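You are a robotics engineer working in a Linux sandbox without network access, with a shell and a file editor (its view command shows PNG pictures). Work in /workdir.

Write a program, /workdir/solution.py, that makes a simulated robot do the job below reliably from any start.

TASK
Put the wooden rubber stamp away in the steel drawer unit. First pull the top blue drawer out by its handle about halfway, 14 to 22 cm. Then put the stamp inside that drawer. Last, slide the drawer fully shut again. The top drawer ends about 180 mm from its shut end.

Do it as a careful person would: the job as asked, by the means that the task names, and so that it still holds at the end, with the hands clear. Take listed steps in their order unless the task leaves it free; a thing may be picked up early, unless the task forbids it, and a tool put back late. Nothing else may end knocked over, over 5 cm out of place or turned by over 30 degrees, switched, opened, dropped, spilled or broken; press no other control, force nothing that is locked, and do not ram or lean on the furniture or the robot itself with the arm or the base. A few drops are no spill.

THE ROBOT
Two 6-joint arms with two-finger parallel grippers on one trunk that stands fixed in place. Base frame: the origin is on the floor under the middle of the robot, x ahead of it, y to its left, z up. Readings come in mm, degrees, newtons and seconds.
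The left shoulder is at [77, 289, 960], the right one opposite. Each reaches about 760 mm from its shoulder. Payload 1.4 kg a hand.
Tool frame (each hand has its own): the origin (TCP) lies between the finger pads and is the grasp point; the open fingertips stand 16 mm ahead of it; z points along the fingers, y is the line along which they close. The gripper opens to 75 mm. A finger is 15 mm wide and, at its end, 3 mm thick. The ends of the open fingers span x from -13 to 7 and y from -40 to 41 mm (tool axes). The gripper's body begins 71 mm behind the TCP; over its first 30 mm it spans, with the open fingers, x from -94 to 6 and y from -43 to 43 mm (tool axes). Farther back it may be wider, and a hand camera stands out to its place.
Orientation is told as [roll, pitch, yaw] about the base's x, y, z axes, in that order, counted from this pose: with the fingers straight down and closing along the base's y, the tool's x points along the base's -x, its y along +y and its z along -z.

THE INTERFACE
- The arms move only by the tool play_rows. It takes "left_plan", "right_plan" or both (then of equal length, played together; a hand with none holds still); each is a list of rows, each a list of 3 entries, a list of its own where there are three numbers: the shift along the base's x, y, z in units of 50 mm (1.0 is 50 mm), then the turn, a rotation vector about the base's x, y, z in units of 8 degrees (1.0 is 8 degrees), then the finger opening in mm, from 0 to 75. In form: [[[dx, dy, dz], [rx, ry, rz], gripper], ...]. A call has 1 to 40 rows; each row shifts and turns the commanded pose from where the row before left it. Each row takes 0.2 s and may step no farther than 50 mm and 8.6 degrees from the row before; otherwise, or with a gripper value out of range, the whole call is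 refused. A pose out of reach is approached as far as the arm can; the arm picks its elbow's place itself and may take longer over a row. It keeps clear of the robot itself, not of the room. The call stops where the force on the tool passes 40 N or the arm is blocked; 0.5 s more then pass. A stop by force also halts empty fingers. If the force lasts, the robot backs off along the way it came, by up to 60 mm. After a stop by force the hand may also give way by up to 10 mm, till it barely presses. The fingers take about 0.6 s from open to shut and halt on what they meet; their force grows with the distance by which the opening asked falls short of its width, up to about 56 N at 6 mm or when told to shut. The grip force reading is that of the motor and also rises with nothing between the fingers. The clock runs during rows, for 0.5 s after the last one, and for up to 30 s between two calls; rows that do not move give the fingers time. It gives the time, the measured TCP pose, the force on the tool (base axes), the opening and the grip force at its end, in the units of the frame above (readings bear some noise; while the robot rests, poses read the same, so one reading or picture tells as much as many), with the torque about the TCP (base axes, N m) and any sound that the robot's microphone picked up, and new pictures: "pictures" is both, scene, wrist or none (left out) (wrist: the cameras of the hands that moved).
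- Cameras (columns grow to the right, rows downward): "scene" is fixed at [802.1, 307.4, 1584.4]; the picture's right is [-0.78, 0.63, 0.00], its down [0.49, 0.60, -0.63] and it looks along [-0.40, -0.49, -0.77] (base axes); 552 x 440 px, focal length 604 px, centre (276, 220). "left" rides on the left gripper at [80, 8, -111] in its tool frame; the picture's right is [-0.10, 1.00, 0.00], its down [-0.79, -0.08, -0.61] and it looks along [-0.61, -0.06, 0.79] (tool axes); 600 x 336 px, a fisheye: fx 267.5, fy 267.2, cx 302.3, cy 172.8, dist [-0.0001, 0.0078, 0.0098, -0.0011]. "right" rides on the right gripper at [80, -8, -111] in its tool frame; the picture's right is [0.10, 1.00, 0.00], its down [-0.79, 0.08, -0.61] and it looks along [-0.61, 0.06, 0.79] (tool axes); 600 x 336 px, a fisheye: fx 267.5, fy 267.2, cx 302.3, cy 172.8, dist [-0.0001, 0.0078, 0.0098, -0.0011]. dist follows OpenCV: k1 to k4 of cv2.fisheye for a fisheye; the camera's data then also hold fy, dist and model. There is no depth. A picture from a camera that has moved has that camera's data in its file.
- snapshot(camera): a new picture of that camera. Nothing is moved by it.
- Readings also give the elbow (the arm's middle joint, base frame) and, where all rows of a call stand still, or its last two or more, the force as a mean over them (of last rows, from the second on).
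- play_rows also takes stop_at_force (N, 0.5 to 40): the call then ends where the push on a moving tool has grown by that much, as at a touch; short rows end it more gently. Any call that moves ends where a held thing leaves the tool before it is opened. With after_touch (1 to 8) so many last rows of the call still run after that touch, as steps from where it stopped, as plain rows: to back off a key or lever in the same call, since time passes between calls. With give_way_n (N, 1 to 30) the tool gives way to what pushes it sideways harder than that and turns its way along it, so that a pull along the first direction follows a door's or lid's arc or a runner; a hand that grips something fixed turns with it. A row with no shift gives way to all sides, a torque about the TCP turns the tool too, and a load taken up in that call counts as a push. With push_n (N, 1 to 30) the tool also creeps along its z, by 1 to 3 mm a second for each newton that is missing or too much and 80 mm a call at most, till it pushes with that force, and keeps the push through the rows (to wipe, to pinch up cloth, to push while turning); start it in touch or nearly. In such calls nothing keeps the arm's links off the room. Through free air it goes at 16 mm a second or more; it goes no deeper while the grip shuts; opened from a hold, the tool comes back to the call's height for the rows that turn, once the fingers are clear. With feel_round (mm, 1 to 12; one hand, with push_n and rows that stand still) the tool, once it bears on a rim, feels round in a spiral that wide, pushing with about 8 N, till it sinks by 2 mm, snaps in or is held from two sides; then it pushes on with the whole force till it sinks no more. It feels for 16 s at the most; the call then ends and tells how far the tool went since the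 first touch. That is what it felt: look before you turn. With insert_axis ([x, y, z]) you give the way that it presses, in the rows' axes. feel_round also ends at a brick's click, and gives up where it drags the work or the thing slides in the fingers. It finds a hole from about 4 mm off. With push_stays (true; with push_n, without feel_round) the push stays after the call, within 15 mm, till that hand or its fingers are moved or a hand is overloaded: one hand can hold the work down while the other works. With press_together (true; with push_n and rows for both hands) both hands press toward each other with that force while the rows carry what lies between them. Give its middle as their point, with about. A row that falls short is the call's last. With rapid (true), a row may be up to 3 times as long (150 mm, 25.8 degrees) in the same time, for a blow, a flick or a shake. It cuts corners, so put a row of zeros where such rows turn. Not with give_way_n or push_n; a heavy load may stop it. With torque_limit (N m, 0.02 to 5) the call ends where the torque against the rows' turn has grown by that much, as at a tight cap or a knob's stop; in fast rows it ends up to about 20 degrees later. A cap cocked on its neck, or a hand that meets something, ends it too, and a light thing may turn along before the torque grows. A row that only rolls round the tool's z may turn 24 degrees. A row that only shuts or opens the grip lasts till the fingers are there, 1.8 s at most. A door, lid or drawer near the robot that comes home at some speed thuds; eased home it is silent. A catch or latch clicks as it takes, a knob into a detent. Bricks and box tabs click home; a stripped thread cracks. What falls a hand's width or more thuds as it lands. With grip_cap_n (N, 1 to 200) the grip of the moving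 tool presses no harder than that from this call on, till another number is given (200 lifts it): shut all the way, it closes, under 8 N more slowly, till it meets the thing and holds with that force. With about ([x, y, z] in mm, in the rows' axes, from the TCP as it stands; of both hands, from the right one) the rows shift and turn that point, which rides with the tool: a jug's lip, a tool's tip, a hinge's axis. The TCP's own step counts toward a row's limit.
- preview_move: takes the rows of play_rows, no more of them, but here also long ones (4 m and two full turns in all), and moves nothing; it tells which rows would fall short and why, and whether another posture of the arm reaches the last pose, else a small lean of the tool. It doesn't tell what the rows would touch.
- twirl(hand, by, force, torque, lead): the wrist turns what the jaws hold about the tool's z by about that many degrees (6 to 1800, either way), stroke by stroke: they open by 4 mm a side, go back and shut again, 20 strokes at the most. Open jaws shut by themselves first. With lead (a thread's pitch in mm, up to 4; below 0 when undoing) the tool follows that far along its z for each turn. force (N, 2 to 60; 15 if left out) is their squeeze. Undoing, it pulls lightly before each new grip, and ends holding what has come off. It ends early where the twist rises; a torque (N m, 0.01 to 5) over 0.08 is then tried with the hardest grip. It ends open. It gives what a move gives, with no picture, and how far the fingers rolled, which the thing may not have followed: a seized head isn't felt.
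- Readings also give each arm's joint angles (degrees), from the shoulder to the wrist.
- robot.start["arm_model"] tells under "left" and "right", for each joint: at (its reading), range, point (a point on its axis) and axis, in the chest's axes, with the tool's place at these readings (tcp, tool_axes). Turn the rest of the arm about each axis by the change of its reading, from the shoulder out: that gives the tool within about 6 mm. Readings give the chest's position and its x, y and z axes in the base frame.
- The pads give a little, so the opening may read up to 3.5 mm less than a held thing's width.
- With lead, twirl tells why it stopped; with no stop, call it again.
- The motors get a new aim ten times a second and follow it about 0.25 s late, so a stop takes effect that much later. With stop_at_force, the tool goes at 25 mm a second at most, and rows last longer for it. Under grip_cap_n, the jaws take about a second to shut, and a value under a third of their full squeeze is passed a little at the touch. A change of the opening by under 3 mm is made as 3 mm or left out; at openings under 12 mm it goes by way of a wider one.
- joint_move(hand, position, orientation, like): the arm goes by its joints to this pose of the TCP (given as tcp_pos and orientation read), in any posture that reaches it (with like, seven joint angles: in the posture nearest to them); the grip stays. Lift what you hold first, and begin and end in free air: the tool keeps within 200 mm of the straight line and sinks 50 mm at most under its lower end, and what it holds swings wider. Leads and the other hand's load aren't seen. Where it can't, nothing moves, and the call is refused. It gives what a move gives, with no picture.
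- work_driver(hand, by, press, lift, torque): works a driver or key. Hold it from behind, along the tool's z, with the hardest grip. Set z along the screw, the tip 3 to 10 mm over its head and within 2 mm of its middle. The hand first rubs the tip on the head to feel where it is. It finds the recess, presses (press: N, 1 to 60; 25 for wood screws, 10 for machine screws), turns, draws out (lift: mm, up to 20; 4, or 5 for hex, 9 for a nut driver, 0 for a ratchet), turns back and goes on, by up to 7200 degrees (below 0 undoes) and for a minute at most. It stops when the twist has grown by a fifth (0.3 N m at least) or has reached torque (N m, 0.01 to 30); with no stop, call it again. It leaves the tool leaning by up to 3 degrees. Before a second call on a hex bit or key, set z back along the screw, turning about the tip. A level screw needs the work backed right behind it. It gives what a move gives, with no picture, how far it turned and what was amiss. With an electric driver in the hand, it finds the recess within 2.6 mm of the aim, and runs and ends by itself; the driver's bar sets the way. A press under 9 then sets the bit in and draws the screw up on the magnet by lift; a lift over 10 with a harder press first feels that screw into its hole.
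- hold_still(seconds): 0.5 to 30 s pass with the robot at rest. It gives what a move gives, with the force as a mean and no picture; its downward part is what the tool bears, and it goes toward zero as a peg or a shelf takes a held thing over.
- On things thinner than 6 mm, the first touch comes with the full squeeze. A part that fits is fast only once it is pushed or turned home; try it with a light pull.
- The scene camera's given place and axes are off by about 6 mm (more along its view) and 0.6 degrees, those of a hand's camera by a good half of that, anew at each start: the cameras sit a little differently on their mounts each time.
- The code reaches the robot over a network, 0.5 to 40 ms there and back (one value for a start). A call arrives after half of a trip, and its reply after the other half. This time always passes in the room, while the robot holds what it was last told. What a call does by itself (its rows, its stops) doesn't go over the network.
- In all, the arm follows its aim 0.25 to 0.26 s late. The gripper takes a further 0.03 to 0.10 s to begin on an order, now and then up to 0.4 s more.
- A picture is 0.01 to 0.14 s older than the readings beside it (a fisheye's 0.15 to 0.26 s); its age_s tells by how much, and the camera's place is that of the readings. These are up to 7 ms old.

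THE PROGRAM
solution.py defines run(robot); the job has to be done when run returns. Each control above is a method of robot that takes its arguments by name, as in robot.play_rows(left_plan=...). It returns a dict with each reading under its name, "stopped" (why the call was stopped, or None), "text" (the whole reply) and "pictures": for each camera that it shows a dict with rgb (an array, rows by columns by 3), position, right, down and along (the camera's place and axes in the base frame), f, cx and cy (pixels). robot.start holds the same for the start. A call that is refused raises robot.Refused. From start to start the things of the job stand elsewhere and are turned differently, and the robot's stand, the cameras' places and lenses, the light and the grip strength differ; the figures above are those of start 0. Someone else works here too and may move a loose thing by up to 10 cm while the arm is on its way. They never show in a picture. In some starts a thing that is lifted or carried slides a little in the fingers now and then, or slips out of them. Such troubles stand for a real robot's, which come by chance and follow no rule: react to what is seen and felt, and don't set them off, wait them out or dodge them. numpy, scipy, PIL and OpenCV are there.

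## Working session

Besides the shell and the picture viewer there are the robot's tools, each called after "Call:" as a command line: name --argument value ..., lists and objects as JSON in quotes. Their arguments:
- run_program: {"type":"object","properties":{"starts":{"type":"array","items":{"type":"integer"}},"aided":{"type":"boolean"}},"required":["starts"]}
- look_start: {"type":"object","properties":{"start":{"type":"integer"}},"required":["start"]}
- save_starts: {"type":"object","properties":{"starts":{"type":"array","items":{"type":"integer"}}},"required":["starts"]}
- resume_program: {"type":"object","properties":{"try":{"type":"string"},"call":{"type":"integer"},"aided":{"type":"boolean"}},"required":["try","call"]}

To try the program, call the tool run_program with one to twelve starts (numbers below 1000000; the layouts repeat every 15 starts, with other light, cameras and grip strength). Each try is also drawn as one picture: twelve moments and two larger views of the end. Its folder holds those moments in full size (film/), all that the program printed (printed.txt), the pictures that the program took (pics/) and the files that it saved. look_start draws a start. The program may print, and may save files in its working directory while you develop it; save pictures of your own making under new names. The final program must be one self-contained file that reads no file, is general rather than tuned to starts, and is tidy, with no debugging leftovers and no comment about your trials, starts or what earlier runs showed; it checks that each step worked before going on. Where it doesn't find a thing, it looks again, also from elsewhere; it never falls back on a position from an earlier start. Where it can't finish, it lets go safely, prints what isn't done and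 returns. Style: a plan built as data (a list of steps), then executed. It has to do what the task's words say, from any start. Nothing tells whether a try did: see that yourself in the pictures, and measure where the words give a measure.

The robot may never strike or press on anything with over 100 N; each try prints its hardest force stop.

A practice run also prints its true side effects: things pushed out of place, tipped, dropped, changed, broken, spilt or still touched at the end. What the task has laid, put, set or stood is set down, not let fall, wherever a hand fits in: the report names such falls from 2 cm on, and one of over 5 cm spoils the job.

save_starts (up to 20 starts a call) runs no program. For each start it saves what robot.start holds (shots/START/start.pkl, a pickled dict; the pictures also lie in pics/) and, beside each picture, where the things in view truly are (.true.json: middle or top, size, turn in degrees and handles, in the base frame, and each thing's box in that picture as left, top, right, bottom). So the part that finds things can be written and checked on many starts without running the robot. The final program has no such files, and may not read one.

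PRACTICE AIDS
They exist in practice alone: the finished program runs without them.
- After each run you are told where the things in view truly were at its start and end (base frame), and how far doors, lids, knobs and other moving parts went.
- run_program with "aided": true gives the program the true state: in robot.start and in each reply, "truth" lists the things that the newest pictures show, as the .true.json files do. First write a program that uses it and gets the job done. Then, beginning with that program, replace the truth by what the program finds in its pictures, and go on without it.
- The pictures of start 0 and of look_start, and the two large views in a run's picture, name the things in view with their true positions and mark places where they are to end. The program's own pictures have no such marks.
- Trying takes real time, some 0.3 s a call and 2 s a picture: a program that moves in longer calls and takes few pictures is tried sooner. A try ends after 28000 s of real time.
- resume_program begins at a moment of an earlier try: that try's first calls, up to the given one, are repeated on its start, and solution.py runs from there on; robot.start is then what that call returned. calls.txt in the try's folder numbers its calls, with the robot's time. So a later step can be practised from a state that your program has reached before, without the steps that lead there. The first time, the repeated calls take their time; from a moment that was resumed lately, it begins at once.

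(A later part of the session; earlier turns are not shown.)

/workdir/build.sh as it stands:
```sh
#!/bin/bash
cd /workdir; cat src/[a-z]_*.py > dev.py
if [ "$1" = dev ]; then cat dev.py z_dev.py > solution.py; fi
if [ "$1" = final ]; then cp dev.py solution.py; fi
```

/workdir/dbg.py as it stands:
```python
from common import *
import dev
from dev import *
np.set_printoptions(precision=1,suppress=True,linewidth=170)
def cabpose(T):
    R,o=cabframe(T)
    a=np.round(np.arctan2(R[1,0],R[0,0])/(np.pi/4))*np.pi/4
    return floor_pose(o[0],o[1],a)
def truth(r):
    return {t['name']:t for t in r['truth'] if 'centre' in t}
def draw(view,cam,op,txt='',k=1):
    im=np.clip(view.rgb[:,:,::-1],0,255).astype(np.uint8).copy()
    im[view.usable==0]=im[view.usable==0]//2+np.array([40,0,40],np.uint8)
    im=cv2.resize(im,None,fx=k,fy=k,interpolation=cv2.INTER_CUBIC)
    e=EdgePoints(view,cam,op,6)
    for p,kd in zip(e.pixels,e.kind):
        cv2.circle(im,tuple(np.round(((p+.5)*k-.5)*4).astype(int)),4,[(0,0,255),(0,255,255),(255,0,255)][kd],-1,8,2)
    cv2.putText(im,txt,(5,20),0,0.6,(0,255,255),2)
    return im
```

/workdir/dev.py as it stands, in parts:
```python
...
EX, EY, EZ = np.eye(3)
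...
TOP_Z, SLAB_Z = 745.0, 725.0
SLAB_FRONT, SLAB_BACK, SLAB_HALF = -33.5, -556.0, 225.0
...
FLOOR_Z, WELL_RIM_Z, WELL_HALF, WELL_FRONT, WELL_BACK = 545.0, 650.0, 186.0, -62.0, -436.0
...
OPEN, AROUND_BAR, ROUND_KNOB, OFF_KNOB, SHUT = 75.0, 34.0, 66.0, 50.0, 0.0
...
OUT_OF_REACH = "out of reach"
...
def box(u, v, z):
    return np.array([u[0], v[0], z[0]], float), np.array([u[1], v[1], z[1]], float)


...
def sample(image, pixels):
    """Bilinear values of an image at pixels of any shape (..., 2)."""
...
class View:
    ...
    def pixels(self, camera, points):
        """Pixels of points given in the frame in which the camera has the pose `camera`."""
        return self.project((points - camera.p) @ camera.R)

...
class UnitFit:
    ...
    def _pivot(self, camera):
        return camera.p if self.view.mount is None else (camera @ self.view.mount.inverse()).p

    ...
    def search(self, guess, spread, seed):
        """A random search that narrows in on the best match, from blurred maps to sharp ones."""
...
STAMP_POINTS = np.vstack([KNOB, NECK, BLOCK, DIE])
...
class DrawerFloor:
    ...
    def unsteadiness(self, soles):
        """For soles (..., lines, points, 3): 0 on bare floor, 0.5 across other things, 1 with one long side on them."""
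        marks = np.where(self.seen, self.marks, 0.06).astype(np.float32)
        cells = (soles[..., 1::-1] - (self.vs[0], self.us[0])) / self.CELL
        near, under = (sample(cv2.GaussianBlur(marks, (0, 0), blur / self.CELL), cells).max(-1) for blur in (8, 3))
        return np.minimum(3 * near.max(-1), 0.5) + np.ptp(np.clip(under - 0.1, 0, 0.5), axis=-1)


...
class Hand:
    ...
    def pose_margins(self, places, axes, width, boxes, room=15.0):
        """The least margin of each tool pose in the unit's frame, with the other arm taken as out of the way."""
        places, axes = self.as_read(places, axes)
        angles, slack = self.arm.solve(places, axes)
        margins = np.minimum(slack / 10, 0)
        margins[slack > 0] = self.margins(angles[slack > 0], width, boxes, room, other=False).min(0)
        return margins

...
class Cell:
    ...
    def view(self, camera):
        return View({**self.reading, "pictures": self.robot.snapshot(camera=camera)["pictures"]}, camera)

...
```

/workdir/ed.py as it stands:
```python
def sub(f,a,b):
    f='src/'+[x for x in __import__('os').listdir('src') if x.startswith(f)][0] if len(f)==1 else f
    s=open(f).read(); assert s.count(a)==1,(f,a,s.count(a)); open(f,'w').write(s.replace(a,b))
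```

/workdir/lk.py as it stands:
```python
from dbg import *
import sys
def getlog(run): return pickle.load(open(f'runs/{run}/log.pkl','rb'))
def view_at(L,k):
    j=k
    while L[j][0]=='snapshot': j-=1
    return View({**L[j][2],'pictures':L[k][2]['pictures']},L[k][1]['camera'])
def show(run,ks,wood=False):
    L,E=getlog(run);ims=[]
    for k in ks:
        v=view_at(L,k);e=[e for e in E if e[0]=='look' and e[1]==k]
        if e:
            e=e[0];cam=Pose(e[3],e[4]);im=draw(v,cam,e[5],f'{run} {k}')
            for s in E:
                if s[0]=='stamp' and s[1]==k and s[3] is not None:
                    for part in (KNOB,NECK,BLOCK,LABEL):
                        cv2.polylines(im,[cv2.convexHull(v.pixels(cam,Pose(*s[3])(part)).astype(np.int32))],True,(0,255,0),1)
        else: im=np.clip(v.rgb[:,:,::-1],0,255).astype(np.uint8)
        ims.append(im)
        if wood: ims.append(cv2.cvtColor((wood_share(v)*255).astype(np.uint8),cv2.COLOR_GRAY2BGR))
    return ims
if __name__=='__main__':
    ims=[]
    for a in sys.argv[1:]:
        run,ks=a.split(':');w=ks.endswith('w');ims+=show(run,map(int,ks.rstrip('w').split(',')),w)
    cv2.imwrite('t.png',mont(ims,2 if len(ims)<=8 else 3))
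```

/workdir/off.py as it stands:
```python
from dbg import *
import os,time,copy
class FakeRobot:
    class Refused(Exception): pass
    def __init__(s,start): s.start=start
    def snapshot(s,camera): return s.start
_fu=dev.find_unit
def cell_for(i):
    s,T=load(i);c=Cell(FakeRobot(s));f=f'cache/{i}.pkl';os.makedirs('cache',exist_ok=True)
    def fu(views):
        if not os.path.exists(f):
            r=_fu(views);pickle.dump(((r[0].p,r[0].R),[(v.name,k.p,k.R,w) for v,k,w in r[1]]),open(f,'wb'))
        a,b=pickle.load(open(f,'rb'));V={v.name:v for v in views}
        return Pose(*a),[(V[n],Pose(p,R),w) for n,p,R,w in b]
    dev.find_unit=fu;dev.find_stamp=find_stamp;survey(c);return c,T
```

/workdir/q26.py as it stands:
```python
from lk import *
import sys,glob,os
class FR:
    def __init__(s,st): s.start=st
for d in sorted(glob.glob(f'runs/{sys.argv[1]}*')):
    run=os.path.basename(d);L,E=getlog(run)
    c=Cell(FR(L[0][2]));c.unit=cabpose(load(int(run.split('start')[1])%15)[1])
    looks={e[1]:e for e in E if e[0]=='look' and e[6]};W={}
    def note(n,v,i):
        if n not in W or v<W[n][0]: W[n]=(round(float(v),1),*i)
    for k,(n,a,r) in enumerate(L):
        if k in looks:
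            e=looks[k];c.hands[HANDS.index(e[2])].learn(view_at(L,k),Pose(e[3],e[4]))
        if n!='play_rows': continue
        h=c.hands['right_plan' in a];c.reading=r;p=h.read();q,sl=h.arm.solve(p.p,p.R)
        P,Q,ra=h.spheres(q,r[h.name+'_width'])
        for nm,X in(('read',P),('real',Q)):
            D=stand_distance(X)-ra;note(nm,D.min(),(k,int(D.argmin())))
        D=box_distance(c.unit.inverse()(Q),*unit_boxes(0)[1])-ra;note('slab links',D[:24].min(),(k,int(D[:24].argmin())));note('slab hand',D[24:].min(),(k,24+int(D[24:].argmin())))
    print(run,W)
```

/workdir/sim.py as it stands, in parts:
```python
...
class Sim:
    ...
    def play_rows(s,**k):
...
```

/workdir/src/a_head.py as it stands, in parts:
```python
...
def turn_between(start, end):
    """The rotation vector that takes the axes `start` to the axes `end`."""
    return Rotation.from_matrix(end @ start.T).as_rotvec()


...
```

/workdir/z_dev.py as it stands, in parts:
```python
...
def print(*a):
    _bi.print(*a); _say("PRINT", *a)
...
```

```bash
cd /workdir && python - <<'EOF'
from ed import sub
sub('k','(8, 0.7) if','(8, 0.35) if')
sub('c','''        return np.r_[self._pivot(camera) - self._pivot(guess[0]), turn_between(guess[0].R, camera.R), opening - guess[1]]
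''','''        shift = self._pivot(camera) - self._pivot(guess[0])
        return np.r_[shift, turn_between(guess[0].R, camera.R), opening - guess[1]]
''') if False else None
EOF
for f in c_unit:138 e_stamp:72 e_stamp:139 e_stamp:140 h_hand:49 h_hand:83 h_hand:89; do sed -n "${f#*:}p" src/${f%:*}.py; done; awk 'length>120{print FILENAME": "FNR": "$0}' src/*.py
```

```text
        return np.r_[self._pivot(camera) - self._pivot(guess[0]), turn_between(guess[0].R, camera.R), opening - guess[1]]
        return float(sample(self.seen, (self.view.pixels(self.camera, stamp(STAMP_POINTS)) - self.corner) * self.zoom).mean())
    if opening > 60:
        supports.append((True, FLOOR_Z, box((WELL_BACK + opening, WELL_FRONT + opening), (-WELL_HALF, WELL_HALF), (0, 2000))))
        levers *= 220 / np.maximum(np.linalg.norm(levers, axis=-1, keepdims=True), 220)   # the twist arises in the wrist
            rows = [[((end.p - start.p) / 50).tolist(), (np.degrees(turn_between(start.R, end.R)) / 8).tolist(), self.width]
            short = re.search(r"out of reach.*?row (\d+)(?:.*?short by ([\d.]+) mm and ([\d.]+) degrees)?", reply["text"])
src/c_unit.py: 138:         return np.r_[self._pivot(camera) - self._pivot(guess[0]), turn_between(guess[0].R, camera.R), opening - guess[1]]
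src/e_stamp.py: 72:         return float(sample(self.seen, (self.view.pixels(self.camera, stamp(STAMP_POINTS)) - self.corner) * self.zoom).mean())
src/e_stamp.py: 140:         supports.append((True, FLOOR_Z, box((WELL_BACK + opening, WELL_FRONT + opening), (-WELL_HALF, WELL_HALF), (0, 2000))))
src/h_hand.py: 49:         levers *= 220 / np.maximum(np.linalg.norm(levers, axis=-1, keepdims=True), 220)   # the twist arises in the wrist
src/h_hand.py: 83:             rows = [[((end.p - start.p) / 50).tolist(), (np.degrees(turn_between(start.R, end.R)) / 8).tolist(), self.width]
src/h_hand.py: 89:             short = re.search(r"out of reach.*?row (\d+)(?:.*?short by ([\d.]+) mm and ([\d.]+) degrees)?", reply["text"])
src/j_plan.py: 128:         least[alive] = np.minimum(least[alive], hand.pose_margins(places[alive] + rise * EZ, axes[alive], OFF_KNOB, boxes))
src/j_plan.py: 130:     cost = cell.floor.unsteadiness(soles - cell.opening * EX) + 0.001 * np.abs(u - (far + near) / 2) + 0.05 * np.abs(roll)
src/j_plan.py: 227:         worth = shown.mean(1) + 0.2 * (hand is cell.worker) - 0.08 * effort - 0.0005 * height - 3 * np.maximum(1 - margins, 0)
```

```bash
cd /workdir && cat > e12.py <<'EOF'
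from ed import sub
sub('c','''        return np.r_[self._pivot(camera) - self._pivot(guess[0]), turn_between(guess[0].R, camera.R), opening - guess[1]]
''','''        shift = self._pivot(camera) - self._pivot(guess[0])
        return np.r_[shift, turn_between(guess[0].R, camera.R), opening - guess[1]]
''')
sub('e','''        return float(sample(self.seen, (self.view.pixels(self.camera, stamp(STAMP_POINTS)) - self.corner) * self.zoom).mean())
''','''        pixels = self.view.pixels(self.camera, stamp(STAMP_POINTS))
        return float(sample(self.seen, (pixels - self.corner) * self.zoom).mean())
''')
sub('e','''    supports = [(False, TOP_Z, box((SLAB_BACK, SLAB_FRONT + 15), (-SLAB_HALF - 15, SLAB_HALF + 15), (0, 2000)))]
    if opening > 60:
        supports.append((True, FLOOR_Z, box((WELL_BACK + opening, WELL_FRONT + opening), (-WELL_HALF, WELL_HALF), (0, 2000))))
''','''    over_top = box((SLAB_BACK, SLAB_FRONT + 15), (-SLAB_HALF - 15, SLAB_HALF + 15), (0, 2000))
    over_well = box((WELL_BACK + opening, WELL_FRONT + opening), (-WELL_HALF, WELL_HALF), (0, 2000))
    supports = [(False, TOP_Z, over_top)] + ([(True, FLOOR_Z, over_well)] if opening > 60 else [])
''')
sub('e','count, labels, stats, _ =','_, labels, stats, _ =')
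sub('h','''        levers *= 220 / np.maximum(np.linalg.norm(levers, axis=-1, keepdims=True), 220)   # the twist arises in the wrist
''','''        levers *= 220 / np.maximum(np.linalg.norm(levers, axis=-1, keepdims=True), 220)   # it twists in the wrist
''')
sub('h','''            rows = [[((end.p - start.p) / 50).tolist(), (np.degrees(turn_between(start.R, end.R)) / 8).tolist(), self.width]
                    for start, end in legs]
''','''            rows = [row(start, end, self.width) for start, end in legs]
''')
sub('h','''re.search(r"out of reach.*?row (\\d+)(?:.*?short by ([\\d.]+) mm and ([\\d.]+) degrees)?", reply["text"])''','''SHORT_ROW.search(reply["text"])''')
sub('a','''OUT_OF_REACH = "out of reach"
''','''OUT_OF_REACH = "out of reach"
SHORT_ROW = re.compile(OUT_OF_REACH + r".*?row (\\d+)(?:.*?short by ([\\d.]+) mm and ([\\d.]+) degrees)?")
''')
sub('g','''def eased(rows):''','''def row(start, end, width):
    """The row of play_rows that leads from one pose to another."""
    return [((end.p - start.p) / 50).tolist(), (np.degrees(turn_between(start.R, end.R)) / 8).tolist(), width]


def eased(rows):''')
sub('j','''        least[alive] = np.minimum(least[alive], hand.pose_margins(places[alive] + rise * EZ, axes[alive], OFF_KNOB, boxes))
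''','''        margins = hand.pose_margins(places[alive] + rise * EZ, axes[alive], OFF_KNOB, boxes)
        least[alive] = np.minimum(least[alive], margins)
''')
sub('j','''    cost = cell.floor.unsteadiness(soles - cell.opening * EX) + 0.001 * np.abs(u - (far + near) / 2) + 0.05 * np.abs(roll)
    worth = least - cost - (least < 0.3)
''','''    cost = 0.001 * np.abs(u - (far + near) / 2) + 0.05 * np.abs(roll) + (least < 0.3)
    worth = least - cost - cell.floor.unsteadiness(soles - cell.opening * EX)
''')
sub('j','''        worth = shown.mean(1) + 0.2 * (hand is cell.worker) - 0.08 * effort - 0.0005 * height - 3 * np.maximum(1 - margins, 0)
''','''        cost = 0.08 * effort + 0.0005 * height + 3 * np.maximum(1 - margins, 0)
        worth = shown.mean(1) + 0.2 * (hand is cell.worker) - cost
''')
sub('j','''    """The best tool pose, and its worth, for setting the stamp down in the drawer.''','''    """The best tool pose for setting the stamp down in the drawer, its worth and its margin.''')
EOF
python e12.py && ./build.sh dev && awk 'length>120{print FILENAME": "FNR": "$0}' src/*.py; OMP_NUM_THREADS=1 python sim.py 6 4 | cut -c1-250; grep -n "\brow\b" dev.py
```

```text
6 [0 0] standing None OK op 165 t 110 cpu 10 [ 36. 140. 607.] {('open', 'unit'): (1, (2, 29, [177.0, 6.0, 669.0])), ('shut', 'stand'): (10, 'right'), ('shut', 'unit'): (-10, (2, 48, [168.0, 36.0, 630.0]))}
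4 [0 0] standing None OK op 179 t 101 cpu 4 [  43. -130.  607.] {}
58:SHORT_ROW = re.compile(OUT_OF_REACH + r".*?row (\d+)(?:.*?short by ([\d.]+) mm and ([\d.]+) degrees)?")
380:        """Column and row slopes of each map, scaled so that a clear step gives about one."""
907:def row(start, end, width):
908:    """The row of play_rows that leads from one pose to another."""
913:    """Shares of a way, one for each row, that begin and end gently; `rows` is its length at full speed."""
1001:            rows = [row(start, end, self.width) for start, end in legs]
1017:        """A straight move of the commanded pose, at most `step` mm a row, eased at both ends."""
```

Call:
run_program --starts '[300021,300036,300051,300066,300081,300096,300028,300031,300005,300009]'

```text
start 300021: the program ran to its end; ended at 168 s after 94 calls; force stops 0; side effects: none; picture: runs/022_start300021/film.png
truly, at the start (base frame, mm): top drawer middle [567.0, 80.0, 593.0], slid to 0.0 (shut 0.0, open 360.0); rubber stamp middle [491.0, -40.0, 784.0], turned 155.0 degrees; spray bottle trigger middle [693.0, 255.0, 970.0], turned to -0.0 degrees (shut 0.0, open 20.0); spray bottle middle [729.0, 255.0, 880.0], turned 0.0 degrees; red reject tray middle [720.0, 80.0, 780.0], turned -90.0 degrees
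truly, at the end (base frame, mm): top drawer middle [567.0, 80.0, 593.0], slid to -0.0 (shut 0.0, open 360.0)
truly, parts that move: top drawer slides from 0 (shut) to 360 (open) mm: 0 at the start, 0 to 165.4 on the way, -0 at the end; spray bottle trigger turns from 0 (shut) to 20 (open) degrees: -0 at the start, -0 to -0 on the way, -0 at the end; middle drawer slides from 0 (shut) to 360 (open) mm: 0 at the start, 0 to 0 on the way, 0 at the end
The stamp is in the top drawer, and the drawer is shut.

start 300036: the program ran to its end; ended at 173 s after 99 calls; force stops 0; side effects: none; picture: runs/022_start300036/film.png
truly, at the start (base frame, mm): top drawer middle [567.0, 80.0, 593.0], slid to 0.0 (shut 0.0, open 360.0); rubber stamp middle [491.0, -40.0, 784.0], turned 155.0 degrees; spray bottle trigger middle [693.0, 255.0, 970.0], turned to -0.0 degrees (shut 0.0, open 20.0); spray bottle middle [729.0, 255.0, 880.0], turned 0.0 degrees
truly, at the end (base frame, mm): top drawer middle [567.0, 80.0, 593.0], slid to -0.0 (shut 0.0, open 360.0); rubber stamp middle [531.0, -41.0, 584.0], turned -175.0 degrees
truly, parts that move: top drawer slides from 0 (shut) to 360 (open) mm: 0 at the start, 0 to 165.5 on the way, -0 at the end; spray bottle trigger turns from 0 (shut) to 20 (open) degrees: -0 at the start, -0 to -0 on the way, -0 at the end; middle drawer slides from 0 (shut) to 360 (open) mm: 0 at the start, 0 to 0 on the way, 0 at the end
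The stamp is in the top drawer, and the drawer is shut.

start 300051: the program ran to its end; ended at 163 s after 97 calls; force stops 0; side effects: none; picture: runs/022_start300051/film.png
truly, at the start (base frame, mm): top drawer middle [567.0, 80.0, 593.0], slid to 0.0 (shut 0.0, open 360.0); rubber stamp middle [491.0, -40.0, 784.0], turned 155.0 degrees; spray bottle trigger middle [693.0, 255.0, 970.0], turned to -0.0 degrees (shut 0.0, open 20.0); spray bottle middle [729.0, 255.0, 880.0], turned 0.0 degrees; red reject tray middle [720.0, 80.0, 780.0], turned -90.0 degrees
truly, at the end (base frame, mm): top drawer middle [567.0, 80.0, 593.0], slid to -0.0 (shut 0.0, open 360.0); spray bottle trigger middle [693.0, 255.0, 970.0], turned to -0.0 degrees (shut 0.0, open 20.0)
truly, parts that move: top drawer slides from 0 (shut) to 360 (open) mm: 0 at the start, 0 to 166.1 on the way, -0 at the end; spray bottle trigger turns from 0 (shut) to 20 (open) degrees: -0 at the start, -0 to -0 on the way, -0 at the end; middle drawer slides from 0 (shut) to 360 (open) mm: 0 at the start, 0 to 0 on the way, 0 at the end
The stamp is in the top drawer, and the drawer is shut.

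start 300066: the program ran to its end; ended at 170 s after 94 calls; force stops 0; side effects: none; picture: runs/022_start300066/film.png
truly, at the start (base frame, mm): top drawer middle [567.0, 80.0, 593.0], slid to 0.0 (shut 0.0, open 360.0); rubber stamp middle [491.0, -40.0, 784.0], turned 155.0 degrees; spray bottle trigger middle [693.0, 255.0, 970.0], turned to -0.0 degrees (shut 0.0, open 20.0); spray bottle middle [730.0, 255.0, 880.0], turned 0.0 degrees; red reject tray middle [720.0, 80.0, 780.0], turned -90.0 degrees
truly, at the end (base frame, mm): top drawer middle [567.0, 80.0, 593.0], slid to -0.0 (shut 0.0, open 360.0); spray bottle trigger middle [693.0, 255.0, 970.0], turned to -0.0 degrees (shut 0.0, open 20.0)
truly, parts that move: top drawer slides from 0 (shut) to 360 (open) mm: 0 at the start, 0 to 160.8 on the way, -0 at the end; spray bottle trigger turns from 0 (shut) to 20 (open) degrees: -0 at the start, -0 to -0 on the way, -0 at the end; middle drawer slides from 0 (shut) to 360 (open) mm: 0 at the start, 0 to 0 on the way, 0 at the end
The stamp is in the top drawer, and the drawer is shut.

start 300081: the program ran to its end; ended at 161 s after 95 calls; force stops 0; side effects: none; picture: runs/022_start300081/film.png
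truly, at the start (base frame, mm): top drawer middle [567.0, 80.0, 593.0], slid to 0.0 (shut 0.0, open 360.0); rubber stamp middle [491.0, -40.0, 784.0], turned 155.0 degrees; spray bottle trigger middle [693.0, 255.0, 970.0], turned to -0.0 degrees (shut 0.0, open 20.0); spray bottle middle [729.0, 255.0, 880.0], turned 0.0 degrees; red reject tray middle [720.0, 80.0, 780.0], turned -90.0 degrees
truly, at the end (base frame, mm): top drawer middle [567.0, 80.0, 593.0], slid to -0.0 (shut 0.0, open 360.0); spray bottle trigger middle [693.0, 255.0, 970.0], turned to -0.0 degrees (shut 0.0, open 20.0)
truly, parts that move: top drawer slides from 0 (shut) to 360 (open) mm: 0 at the start, 0 to 162.9 on the way, -0 at the end; spray bottle trigger turns from 0 (shut) to 20 (open) degrees: -0 at the start, -0 to -0 on the way, -0 at the end; middle drawer slides from 0 (shut) to 360 (open) mm: 0 at the start, 0 to 0 on the way, 0 at the end
The stamp is in the top drawer, and the drawer is shut.

start 300096: the program ran to its end; ended at 173 s after 97 calls; force stops 0; side effects: none; picture: runs/022_start300096/film.png
truly, at the start (base frame, mm): top drawer middle [567.0, 80.0, 593.0], slid to 0.0 (shut 0.0, open 360.0); rubber stamp middle [491.0, -40.0, 784.0], turned 155.0 degrees; spray bottle trigger middle [693.0, 255.0, 970.0], turned to -0.0 degrees (shut 0.0, open 20.0)
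truly, at the end (base frame, mm): top drawer middle [567.0, 80.0, 593.0], slid to -0.0 (shut 0.0, open 360.0); spray bottle trigger middle [693.0, 255.0, 970.0], turned to -0.0 degrees (shut 0.0, open 20.0)
truly, parts that move: top drawer slides from 0 (shut) to 360 (open) mm: 0 at the start, 0 to 161.6 on the way, -0 at the end; spray bottle trigger turns from 0 (shut) to 20 (open) degrees: -0 at the start, -0 to -0 on the way, -0 at the end; middle drawer slides from 0 (shut) to 360 (open) mm: 0 at the start, 0 to 0 on the way, 0 at the end
The stamp is in the top drawer, and the drawer is shut.

start 300028: the program ran to its end; ended at 166 s after 93 calls; force stops 0; side effects: none; picture: runs/022_start300028/film.png
truly, at the start (base frame, mm): top drawer middle [617.0, -70.0, 593.0], slid to 0.0 (shut 0.0, open 360.0); rubber stamp middle [621.0, -100.0, 784.0], turned -95.0 degrees
truly, at the end (base frame, mm): top drawer middle [617.0, -70.0, 593.0], slid to -0.0 (shut 0.0, open 360.0)
truly, parts that move: top drawer slides from 0 (shut) to 360 (open) mm: 0 at the start, 0 to 184.9 on the way, -0 at the end; middle drawer slides from 0 (shut) to 360 (open) mm: 0 at the start, 0 to 0 on the way, 0 at the end; spray bottle trigger turns from 0 (shut) to 20 (open) degrees: -0 at the start, -0 to -0 on the way, -0 at the end; kitchen scale tare button slides from 0 (shut) to 2 (open) mm: -0 at the start, -0 to -0 on the way, -0 at the end
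The stamp is in the top drawer, and the drawer is shut.

start 300031: the program ran to its end; ended at 157 s after 90 calls; force stops 0; side effects: none; picture: runs/022_start300031/film.png
truly, at the start (base frame, mm): top drawer middle [617.0, 30.0, 593.0], slid to 0.0 (shut 0.0, open 360.0); rubber stamp middle [584.0, -84.0, 784.0], turned 114.0 degrees; spray bottle trigger middle [737.0, 205.0, 970.0], turned to -0.0 degrees (shut 0.0, open 20.0); spray bottle middle [774.0, 205.0, 880.0], turned 0.0 degrees; red reject tray middle [764.0, 30.0, 780.0], turned -90.0 degrees
truly, at the end (base frame, mm): top drawer middle [617.0, 30.0, 593.0], slid to -0.0 (shut 0.0, open 360.0)
truly, parts that move: top drawer slides from 0 (shut) to 360 (open) mm: 0 at the start, 0 to 178.4 on the way, -0 at the end; spray bottle trigger turns from 0 (shut) to 20 (open) degrees: -0 at the start, -0 to -0 on the way, -0 at the end; middle drawer slides from 0 (shut) to 360 (open) mm: 0 at the start, 0 to 0 on the way, 0 at the end
The stamp is in the top drawer, and the drawer is shut.

start 300005: the program ran to its end; ended at 156 s after 86 calls; force stops 0; side effects: none; picture: runs/022_start300005/film.png
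truly, at the start (base frame, mm): top drawer middle [528.0, -61.0, 593.0], slid to 0.0 (shut 0.0, open 360.0); rubber stamp middle [501.0, -57.0, 784.0], turned 165.0 degrees; red reject tray middle [684.0, -217.0, 780.0], turned -135.0 degrees
truly, at the end (base frame, mm): top drawer middle [528.0, -61.0, 593.0], slid to -0.0 (shut 0.0, open 360.0)
truly, parts that move: top drawer slides from 0 (shut) to 360 (open) mm: 0 at the start, 0 to 181.7 on the way, -0 at the end; middle drawer slides from 0 (shut) to 360 (open) mm: 0 at the start, 0 to 0 on the way, 0 at the end; spray bottle trigger turns from 0 (shut) to 20 (open) degrees: -0 at the start, -0 to -0 on the way, -0 at the end; kitchen scale tare button slides from 0 (shut) to 2 (open) mm: -0 at the start, -0 to -0 on the way, -0 at the end
The stamp is in the top drawer, and the drawer is shut.

start 300009: the program ran to its end; ended at 161 s after 83 calls; force stops 0; side effects: none; picture: runs/022_start300009/film.png
truly, at the start (base frame, mm): top drawer middle [563.0, -97.0, 593.0], slid to 0.0 (shut 0.0, open 360.0); rubber stamp middle [585.0, -229.0, 784.0], turned 77.0 degrees
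truly, at the end (base frame, mm): top drawer middle [563.0, -97.0, 593.0], slid to -0.0 (shut 0.0, open 360.0); rubber stamp middle [448.0, -147.0, 584.0], turned 148.0 degrees; red reject tray middle [654.0, -364.0, 780.0], turned -135.0 degrees
truly, parts that move: top drawer slides from 0 (shut) to 360 (open) mm: 0 at the start, 0 to 181.1 on the way, -0 at the end; middle drawer slides from 0 (shut) to 360 (open) mm: 0 at the start, 0 to 0 on the way, 0 at the end; spray bottle trigger turns from 0 (shut) to 20 (open) degrees: -0 at the start, -0 to -0 on the way, -0 at the end; kitchen scale tare button slides from 0 (shut) to 2 (open) mm: -0 at the start, -0 to -0 on the way, -0 at the end
The stamp is in the top drawer, and the drawer is shut.
```

```bash
cd /workdir && grep -c -E "leant|thud" runs/022*/trace.txt; grep -E "LOOK [0-9]+ False|heard" runs/022*/trace.txt | cut -c1-220; OMP_NUM_THREADS=1 python q25.py 016; OMP_NUM_THREADS=1 python q25.py 022; OMP_NUM_THREADS=1 python q26.py 022; cat q25.py; sed -n 18,34p runs/022_start300021/trace.txt | cut -c1-200
```

```text
runs/022_start300005/trace.txt:0
runs/022_start300009/trace.txt:0
runs/022_start300021/trace.txt:0
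runs/022_start300028/trace.txt:0
runs/022_start300031/trace.txt:0
runs/022_start300036/trace.txt:0
runs/022_start300051/trace.txt:0
runs/022_start300066/trace.txt:1
runs/022_start300081/trace.txt:0
runs/022_start300096/trace.txt:0
runs/022_start300009/trace.txt:  LOOK 34 False n14 s0.47 m0.00 op 179.5 true None shift [-5.2  2.7 10. ] twist [ 3.2  0.9 -3.2] 0.5s
runs/022_start300066/trace.txt:88 l t151.4 at [  6.3   0.  618.5] lag [22.5  0.  -4.2] 3.3d F [ 7.8 -1.8  5.7] w 0.0 op None  ['heard: thud']
runs/022_start300081/trace.txt:  LOOK 42 False n5 s0.25 m0.00 op 157.8 true None shift [ 4.6  2.4 -9.8] twist [4.9 0.2 2.2] 0.5s
016_start300000 stamp spread [12. 26.  4.] n 7 held spread [0.7 0.8 1.7] tilt [1.6 1.4 2.  2.7 1.8 2.3]
016_start300001 stamp spread [2. 1. 3.] n 4 held spread [0.9 1.4 1.2] tilt [0.  2.1 2.5 2.4 0.8]
016_start300002 stamp spread [ 6. 12.  4.] n 4 held spread [0.9 0.1 1.2] tilt [0.  2.4 2.1 1.2 0.6]
016_start300004 stamp spread [5. 4. 2.] n 4 held spread [0.5 0.1 0.8] tilt [0.  0.2 1.8 0.9 0.5]
016_start300006 stamp spread [ 2. 14.  1.] n 4 held spread [1.2 0.8 2. ] tilt [0.7 1.  3.5 1.3 1.3]
016_start300008 stamp spread [2. 4. 1.] n 4 held spread [3.  0.7 3.8] tilt [0.7 1.2 1.7 1.4 0.2]
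016_start300011 stamp spread [4. 1. 3.] n 4 held spread [1.6 0.4 2.1] tilt [5.  5.1 5.6 5.4 5.1]
016_start300012 stamp spread [3. 8. 4.] n 4 held spread [0.6 1.9 1.7] tilt [3.6 3.7 3.5 1.2 2.8]
016_start300013 stamp spread [3. 2. 2.] n 4 held spread [4.1 1.3 2. ] tilt [0.  2.1 3.7 4.4 4.1]
016_start300016 stamp spread [5. 6. 4.] n 4 held spread [0.4 1.1 1.1] tilt [0.  1.3 2.  4.  3.5]
016_start300021 stamp spread [7. 5. 5.] n 4 held spread [1.3 1.6 1.7] tilt [0.7 1.6 3.1 2.  1.5]
016_start300036 stamp spread [ 8. 10.  6.] n 4 held spread [1.2 0.5 1.4] tilt [0.  1.5 1.4 0.8 1.9]
022_start300005 stamp spread [1. 0. 1.] n 4 held spread [1.5 0.3 1.7] tilt [0.  5.3 5.6 5.3 9.1]
022_start300009 stamp spread [10.  4.  1.] n 4 held spread [0.9 0.4 1.3] tilt [2.  2.3 0.4 1.3 1.8]
022_start300021 stamp spread [8. 2. 1.] n 4 held spread [0.9 0.9 2. ] tilt [0.  1.  1.6 3.1 0.1]
022_start300028 stamp spread [13. 15.  2.] n 4 held spread [2.3 0.7 1.7] tilt [2.  2.8 2.9 1.1 3.9]
022_start300031 stamp spread [3. 1. 3.] n 4 held spread [0.7 1.5 1.9] tilt [0.7 2.  2.5 3.6 2.2]
022_start300036 stamp spread [56. 57.  7.] n 6 held spread [0.4 0.4 1.1] tilt [0.7 1.5 2.3 4.1 1.9]
022_start300051 stamp spread [ 5. 11.  3.] n 4 held spread [1.3 0.7 1.8] tilt [0.7 1.2 3.6 2.7 1. ]
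022_start300066 stamp spread [2. 1. 2.] n 4 held spread [1.6 0.9 1.5] tilt [0.7 0.9 1.1 4.2 1. ]
022_start300081 stamp spread [2. 3. 5.] n 4 held spread [1.7 0.1 2.6] tilt [0.7 2.8 2.5 1.5 1.7]
022_start300096 stamp spread [7. 3. 0.] n 4 held spread [1.9 1.3 1.8] tilt [0.7 3.4 2.3 5.5 1.4]
022_start300005 {'read': (19.1, 70, 24), 'real': (22.4, 69, 24), 'slab links': (23.5, 81, 16), 'slab hand': (24.2, 51, 46)}
022_start300009 {'read': (18.7, 64, 24), 'real': (10.4, 64, 24), 'slab links': (43.3, 58, 21), 'slab hand': (25.6, 78, 46)}
022_start300021 {'read': (15.0, 77, 49), 'real': (8.4, 24, 9), 'slab links': (27.5, 14, 23), 'slab hand': (13.1, 14, 33)}
022_start300028 {'read': (9.9, 25, 11), 'real': (15.8, 25, 11), 'slab links': (25.1, 88, 16), 'slab hand': (25.0, 88, 46)}
022_start300031 {'read': (12.6, 24, 9), 'real': (14.2, 24, 9), 'slab links': (22.1, 64, 16), 'slab hand': (31.2, 85, 45)}
022_start300036 {'read': (7.9, 82, 38), 'real': (7.5, 26, 9), 'slab links': (25.5, 78, 16), 'slab hand': (12.5, 15, 37)}
022_start300051 {'read': (3.7, 78, 37), 'real': (3.7, 27, 9), 'slab links': (30.4, 18, 23), 'slab hand': (15.1, 18, 37)}
022_start300066 {'read': (12.3, 76, 50), 'real': (1.2, 24, 9), 'slab links': (30.8, 15, 23), 'slab hand': (14.8, 15, 37)}
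022_start300081 {'read': (9.7, 26, 9), 'real': (5.4, 26, 9), 'slab links': (19.0, 16, 17), 'slab hand': (20.7, 15, 38)}
022_start300096 {'read': (9.9, 26, 9), 'real': (5.1, 26, 9), 'slab links': (16.7, 16, 17), 'slab hand': (19.6, 14, 33)}
import glob,re,sys,numpy as np
num=r'\[\s*(-?[\d.]+)\s*,?\s+(-?[\d.]+)\s*,?\s+(-?[\d.]+)\s*\]'
for f in sorted(glob.glob(f'runs/{sys.argv[1]}*/trace.txt')):
    S=[];H=[];after=False;T=[]
    for l in open(f):
        if 'plan_set_down' in l: after=True
        m=re.search(r'STAMP \w+ \(array\('+num,l)
        if m and not after: S.append(list(map(float,m.groups())))
        m=re.search(r'in tool '+num+r' tilt ([\d.]+)',l)
        if m: H.append(list(map(float,m.groups())))
    S=np.array(S);H=np.array(H)
    print(f.split('/')[1],'stamp spread',np.ptp(S,axis=0).round() if len(S) else None,'n',len(S),'held spread',np.ptp(H[1:,:3],axis=0).round(1) if len(H)>1 else None,'tilt',H[:,3] if len(H) else None)
  plan_pull ['left', -1.0, 15.0, 0.0, 0.0, 0.0, 90.0] 0.0s
14 l t28.0 at [ -1.9   0.1 630.2] lag [0.7 0.6 3.6] 0.5d F [ 3.3 -1.   2.2] w 34.0 op None  
15 l t29.1 at [  0.3   1.5 629.1] lag [2.8 2.1 2.5] 0.9d F [ 1.6 -0.7  2.6] w 10.5 op None  
16 l t31.4 at [ 71.3   5.7 629.2] lag [-16.2   6.2   2.6] 2.7d F [-4.6 -0.8  1.1] w 10.5 op None  
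17 l t32.7 at [ 94.4   5.9 629.1] lag [-17.    6.4   2.5] 2.9d F [-4.4  0.1  1. ] w 10.5 op None  
18 l t34.0 at [ 93.2   5.1 629.3] lag [-1.2 -0.7  0.2] 0.5d F [-1.1  0.1  0.2] w 10.5 op None  
19 l t35.2 at [ 93.5   5.3 629.2] lag [-0.9 -0.5  0.1] 0.5d F [ 0.5  0.4 -0.2] w 33.6 op None  
  plan_hook ['left', -1.0, 0.0, 10.0, 0.0, 11.0, 156.0] 0.0s
20 l t35.9 at [ 93.5   5.3 629.2] lag [-0.9 -0.5  0.1] 0.5d F [ 0.8  0.6 -0.4] w 33.6 op None  
  LOOK 21 True n39 s0.43 m0.48 op 92.7 true None shift [  5.  -12.6   3.3] twist [2.2 3.1 2.7] 0.6s
22 l t38.3 at [102.5   1.9 632.4] lag [-1.2  2.4  3.3] 0.7d F [ 3.5 -3.4  3.5] w 33.6 op None  
23 l t40.2 at [148.    4.4 629.3] lag [-19.    5.    0.2] 4.4d F [-4.2 -0.1  0.9] w 33.8 op None  
24 l t41.5 at [172.4   4.8 628.7] lag [-18.6   5.4  -0.4] 4.1d F [-5.2  1.4 -2.4] w 33.8 op None  
25 l t42.7 at [175.9   5.  628.9] lag [-19.6   5.6  -0.7] 4.5d F [-4.5  1.8 -1. ] w 33.8 op None  
26 l t43.8 at [178.9   5.1 628.8] lag [-21.1   5.6  -1.4] 5.3d F [-4.  -1.  -2.1] w 34.0 op None  
27 l t45.3 at [177.5   5.  628.7] lag [-1.4 -0.1 -0.1] 0.5d F [-0.6  0.8 -0.2] w 33.8 op None  
28 l t47.0 at [175.8   5.5 653.6] lag [ -0.6  -8.1 -28. ] 1.0d F [ -1.6   1.3 -14.3] w 34.4 op None  
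```

View /workdir/runs/022_start300021/film.png

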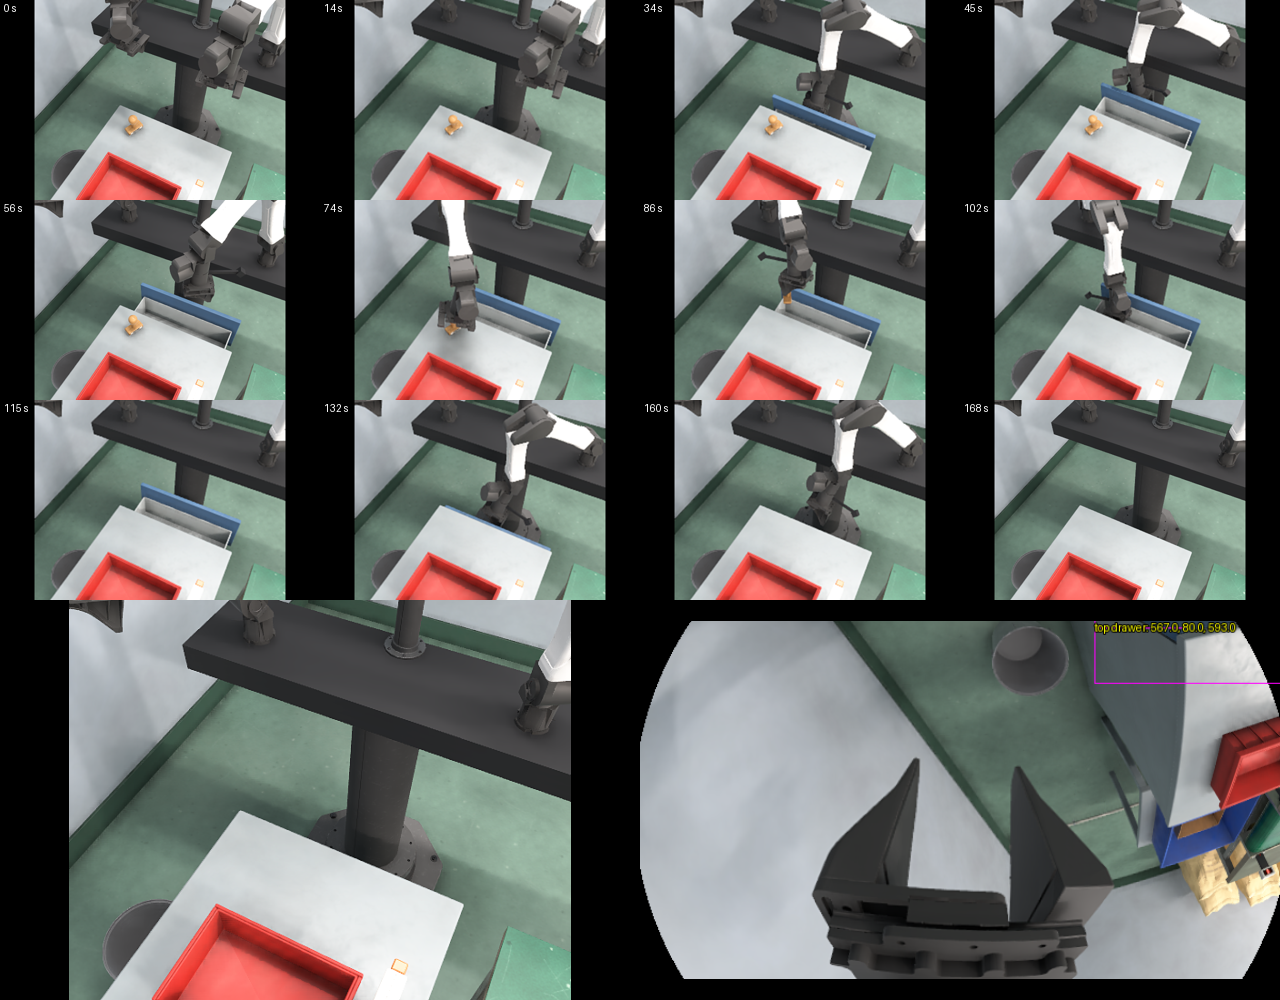

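```bash
cd /workdir && cat > q30.py <<'EOF'
from lk import *
import sys
run=sys.argv[1];L,E=getlog(run)
for k in map(int,sys.argv[2:]):
    n,a,r=L[k];h='left' if 'left_plan' in a else 'right'
    print(k,n,r[h+'_tcp_pos'],r[h+'_orientation'],'F',r[h+'_force'],'T',r[h+'_torque'],r[h+'_joint angles'],r[h+'_width'],r[h+'_grip_force'])
EOF
python q30.py 022_start300021 25 26 27 28 29; python q30.py 016_start300021 24 25 26; for r in 022_start3000{36,51,66,81,96}; do grep -B3 -m1 plan_view runs/$r/trace.txt | head -3| cut -c1-130; echo; done; grep -E "STAMP|FOLLOW|plan_pick" runs/022_start300036/trace.txt | cut -c1-170
```

```text
25 play_rows [213.9, 70.2, 625.6] [-3.9, 11.5, -95.3] F [4.5, -1.9, -1.0] T [-0.03, -0.11, 0.06] [62.8, 62.7, 0.0, 106.4, 22.7, 92.8, -31.8] 33.8 1.6
26 play_rows [210.9, 70.2, 625.5] [-4.8, 11.3, -95.4] F [4.0, 0.9, -2.1] T [-0.02, -0.31, 0.1] [62.8, 62.7, 0.0, 106.3, 23.0, 92.0, -31.9] 34.0 2.6
27 play_rows [212.3, 70.3, 625.4] [-4.4, 11.4, -95.1] F [0.6, -0.8, -0.2] T [-0.1, -0.2, 0.01] [62.7, 62.8, 0.0, 106.3, 22.9, 92.4, -31.7] 33.8 1.4
28 play_rows [214.0, 69.7, 650.3] [-3.6, 11.9, -94.7] F [1.6, -1.3, -14.3] T [0.11, -0.59, -0.28] [62.9, 58.2, 0.0, 107.8, 26.0, 93.2, -31.2] 34.4 6.1
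29 play_rows [302.4, 159.8, 838.0] [-1.9, 3.3, -64.5] F [0.5, -0.2, 0.0] T [-0.01, 0.06, -0.05] [34.5, 21.6, 0.0, 113.2, 49.0, 90.0, -29.9] 33.6 0.2
24 play_rows [216.6, 131.2, 629.2] [2.8, -3.2, 92.4] F [4.8, 5.4, -1.9] T [0.03, -0.09, 0.04] [70.7, 79.5, 0.0, 57.0, 41.6, 86.3, -21.7] 33.8 1.5
25 play_rows [218.8, 130.7, 628.8] [2.4, -3.0, 92.4] F [-0.4, -0.8, 0.9] T [-0.06, -0.08, 0.11] [70.6, 79.6, 0.0, 57.0, 41.5, 86.6, -21.8] 33.6 0.3
26 play_rows [220.1, 121.3, 659.9] [2.4, -1.9, 92.5] F [-0.9, 1.0, -4.0] T [0.06, -0.06, -0.04] [70.3, 73.7, 0.0, 61.8, 43.6, 87.1, -22.3] 33.6 0.1
26 l t44.9 at [177.5   4.1 628.5] lag [-18.5   4.6  -0.9] 4.6d F [-3.6 -2.2  0.8] w 34.6 op None  
27 l t46.2 at [175.5   3.4 628.7] lag [-2.  -0.7  0.2] 0.4d F [ 1.4 -1.2  0.9] w 34.4 op None  
28 l t47.9 at [175.    9.7 677. ] lag [-0.3 -2.4 -4.3] 0.4d F [-1.3  3.5 -3.7] w 34.4 op None  

27 l t43.1 at [177.9   3.2 629.3] lag [-16.3   3.7   0.3] 4.0d F [-4.8  1.  -1.6] w 34.2 op None  
28 l t44.2 at [176.4   2.8 628.9] lag [-1.5 -0.4 -0.4] 0.3d F [ 0.4 -1.5  0.5] w 34.0 op None  
29 l t45.9 at [174.9  10.1 677. ] lag [-2.3 -1.7 -3.9] 0.5d F [-1.   2.4 -3.5] w 34.0 op None  

24 l t43.9 at [177.7   2.1 627.3] lag [-16.7   2.6  -1.5] 3.9d F [-3.2  2.3 -2. ] w 34.8 op None  
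25 l t45.0 at [176.2   1.9 627.3] lag [-1.5 -0.2  0. ] 0.4d F [-0.2  0.5 -1. ] w 34.5 op None  
26 l t46.8 at [176.    9.7 676.6] lag [-2.  -1.5 -4. ] 0.7d F [-1.3  1.3 -2.8] w 34.5 op None  

26 l t43.6 at [176.4   2.2 629.4] lag [-19.9   2.7   0.3] 4.4d F [-3.5  0.1 -0.6] w 34.5 op None out of reach ["left hand out of r
27 l t45.0 at [174.3   1.7 629.6] lag [-2.1 -0.5  0.2] 0.4d F [0.6 0.6 0. ] w 34.5 op None  
28 l t46.7 at [172.4   8.3 677.1] lag [-2.9 -2.4 -3.8] 0.3d F [-0.6  1.6 -3.3] w 34.5 op None  

26 l t44.7 at [177.    1.7 629.4] lag [-23.1   2.2   0. ] 5.8d F [-5.8  0.3 -1.2] w 34.6 op None  
27 l t46.2 at [174.1   1.1 628.7] lag [-3.  -0.6 -0.7] 0.9d F [-1.6  0.7 -1. ] w 34.2 op None  
28 l t48.0 at [171.7   8.6 676.7] lag [-3.8 -1.5 -4.1] 0.5d F [-2.1  2.1 -2. ] w 34.2 op None  

  STAMP scene (array([-104.2,  121.6,  783.5]), 'standing', False, 0.86, 1.0) true None 0.3s
  STAMP scene (array([-149.9,   64.2,  784. ]), 'standing', False, 0.68, 0.04) true None 0.8s
  STAMP left (array([-94. , 100.3, 776.8]), 'on its end', False, 0.81, 0.24) true None 0.3s
  plan_pick ['right', ('z', [-0.13, -0.18, -0.98], 'x', [-0.05, 0.98, -0.17])] 1.2s
  STAMP right (array([-103.8,  115.2,  780.3]), 'standing', False, 0.93, 1.0) true None 0.6s
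  plan_pick ['right', ('z', [-0.24, 0.14, -0.96], 'x', [0.5, 0.87, 0.0])] 1.2s
  STAMP right (array([-102.9,  120.9,  781.3]), 'standing', False, 0.95, 1.0) true None 0.5s
  STAMP right (array([-103.1,  121.2,  782. ]), 'standing', False, 0.95, 1.0) true None 0.6s
  FOLLOW [-103.2  120.4  782.1] ov 0.96 in tool [ -3.6  -1.3 -10.3] tilt 0.7 true None 0.0s
  FOLLOW [-101.2  121.4  809.8] ov 0.97 in tool [-2.9  0.8 -2.8] tilt 1.5 true None 0.0s
  FOLLOW [ 27.  124.7 811.1] ov 0.97 in tool [-2.9  0.4 -2.8] tilt 2.3 true None 0.0s
  FOLLOW [ 19.5 118.9 734.3] ov 0.97 in tool [-3.2  0.5 -2.5] tilt 4.1 true None 0.0s
  FOLLOW [ 21.2 121.3 659. ] ov 0.96 in tool [-3.3  0.8 -1.7] tilt 1.9 true None 0.0s
  STAMP right (array([ 18.4, 120.2, 582.6]), 'standing', True, 0.93, 1.0) true None 0.3s
```

```bash
cd /workdir && cat > solution.py <<'EOF'
import numpy as np
def run(robot):
    H="left"
    def show(r):
        d=[t.get("now") for t in r.get("truth",[]) if t["name"]=="top drawer" and "now" in t]
        extra=[l for l in r["text"].split("\n") if l and not l.startswith(("left_","right_","chest","clock")) and "joints allow" not in l]
        print(d,r[H+"_tcp_pos"],r[H+"_orientation"],r[H+"_force"],r[H+"_torque"],r[H+"_grip_force"],r["stopped"],str(extra)[:200])
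    show(robot.play_rows(left_plan=[[[2.5/50,0,0],[0,-0.85/8,0],34]]*2,pictures="both"))
    for i in range(5):
        show(robot.play_rows(left_plan=[[[0.3/50,2/50,10.5/50],[0,0,0],34]],pictures="both"))
EOF
```

```text
(no output)
```

Call:
resume_program --try "022_start300021" --call 27 --aided true

```text
start 300021: the program ran to its end; ended at 50 s after 6 calls; force stops 0; side effects: none; picture: runs/023_start300021/film.png
truly, at the start (base frame, mm): top drawer middle [567.0, 80.0, 593.0], slid to 0.0 (shut 0.0, open 360.0); rubber stamp middle [491.0, -40.0, 784.0], turned 155.0 degrees; spray bottle trigger middle [693.0, 255.0, 970.0], turned to -0.0 degrees (shut 0.0, open 20.0); spray bottle middle [729.0, 255.0, 880.0], turned 0.0 degrees; red reject tray middle [720.0, 80.0, 780.0], turned -90.0 degrees
truly, at the end (base frame, mm): top drawer middle [402.0, 80.0, 593.0], slid to 164.8 (shut 0.0, open 360.0); rubber stamp middle [491.0, -40.0, 784.0], turned 155.0 degrees; top drawer top [475.0, 80.0, 545.0], turned -90.0 degrees; trim ring middle [355.0, 40.0, 551.0], turned -90.0 degrees; trim ring middle [355.0, 125.0, 551.0], turned -90.0 degrees; trim ring middle [355.0, 210.0, 551.0], turned -90.0 degrees; handle cover middle [485.0, 70.0, 546.0], turned 0.0 degrees; handle cover middle [485.0, 140.0, 546.0], turned 0.0 degrees; handle cover middle [485.0, 210.0, 546.0], turned 0.0 degrees; middle drawer middle [562.0, 80.0, 392.0], slid to 0.0 (shut 0.0, open 360.0)
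truly, parts that move: top drawer slides from 0 (shut) to 360 (open) mm: 0 at the start, 0 to 165 on the way, 164.8 at the end; spray bottle trigger turns from 0 (shut) to 20 (open) degrees: -0 at the start, -0 to -0 on the way, -0 at the end; middle drawer slides from 0 (shut) to 360 (open) mm: 0 at the start, 0 to 0 on the way, 0 at the end
[164.9] [213.0, 70.7, 625.3] [-3.9, 11.6, -95.1] [0.5, 2.9, 0.9] [-0.08, -0.06, -0.04] 0.0 None []
[165.0] [214.6, 72.6, 631.2] [-3.6, 11.7, -94.9] [-0.3, -2.5, -3.6] [-0.06, -0.03, 0.06] 0.2 None []
[165.0] [215.2, 73.4, 638.0] [-3.3, 11.5, -95.0] [2.3, -3.1, -6.9] [0.06, -0.12, -0.02] 0.8 None []
[164.8] [216.5, 74.1, 653.3] [-3.0, 11.3, -95.0] [0.9, -2.3, -3.6] [-0.08, 0.01, 0.01] 0.1 None []
[164.8] [216.6, 77.3, 663.6] [-3.2, 11.6, -94.9] [1.2, -3.6, -5.0] [-0.09, -0.03, 0.0] 0.0 None []
[164.8] [217.1, 78.5, 674.8] [-3.2, 11.6, -94.8] [0.4, -3.6, -3.4] [-0.02, 0.01, 0.04] 0.1 None []
```

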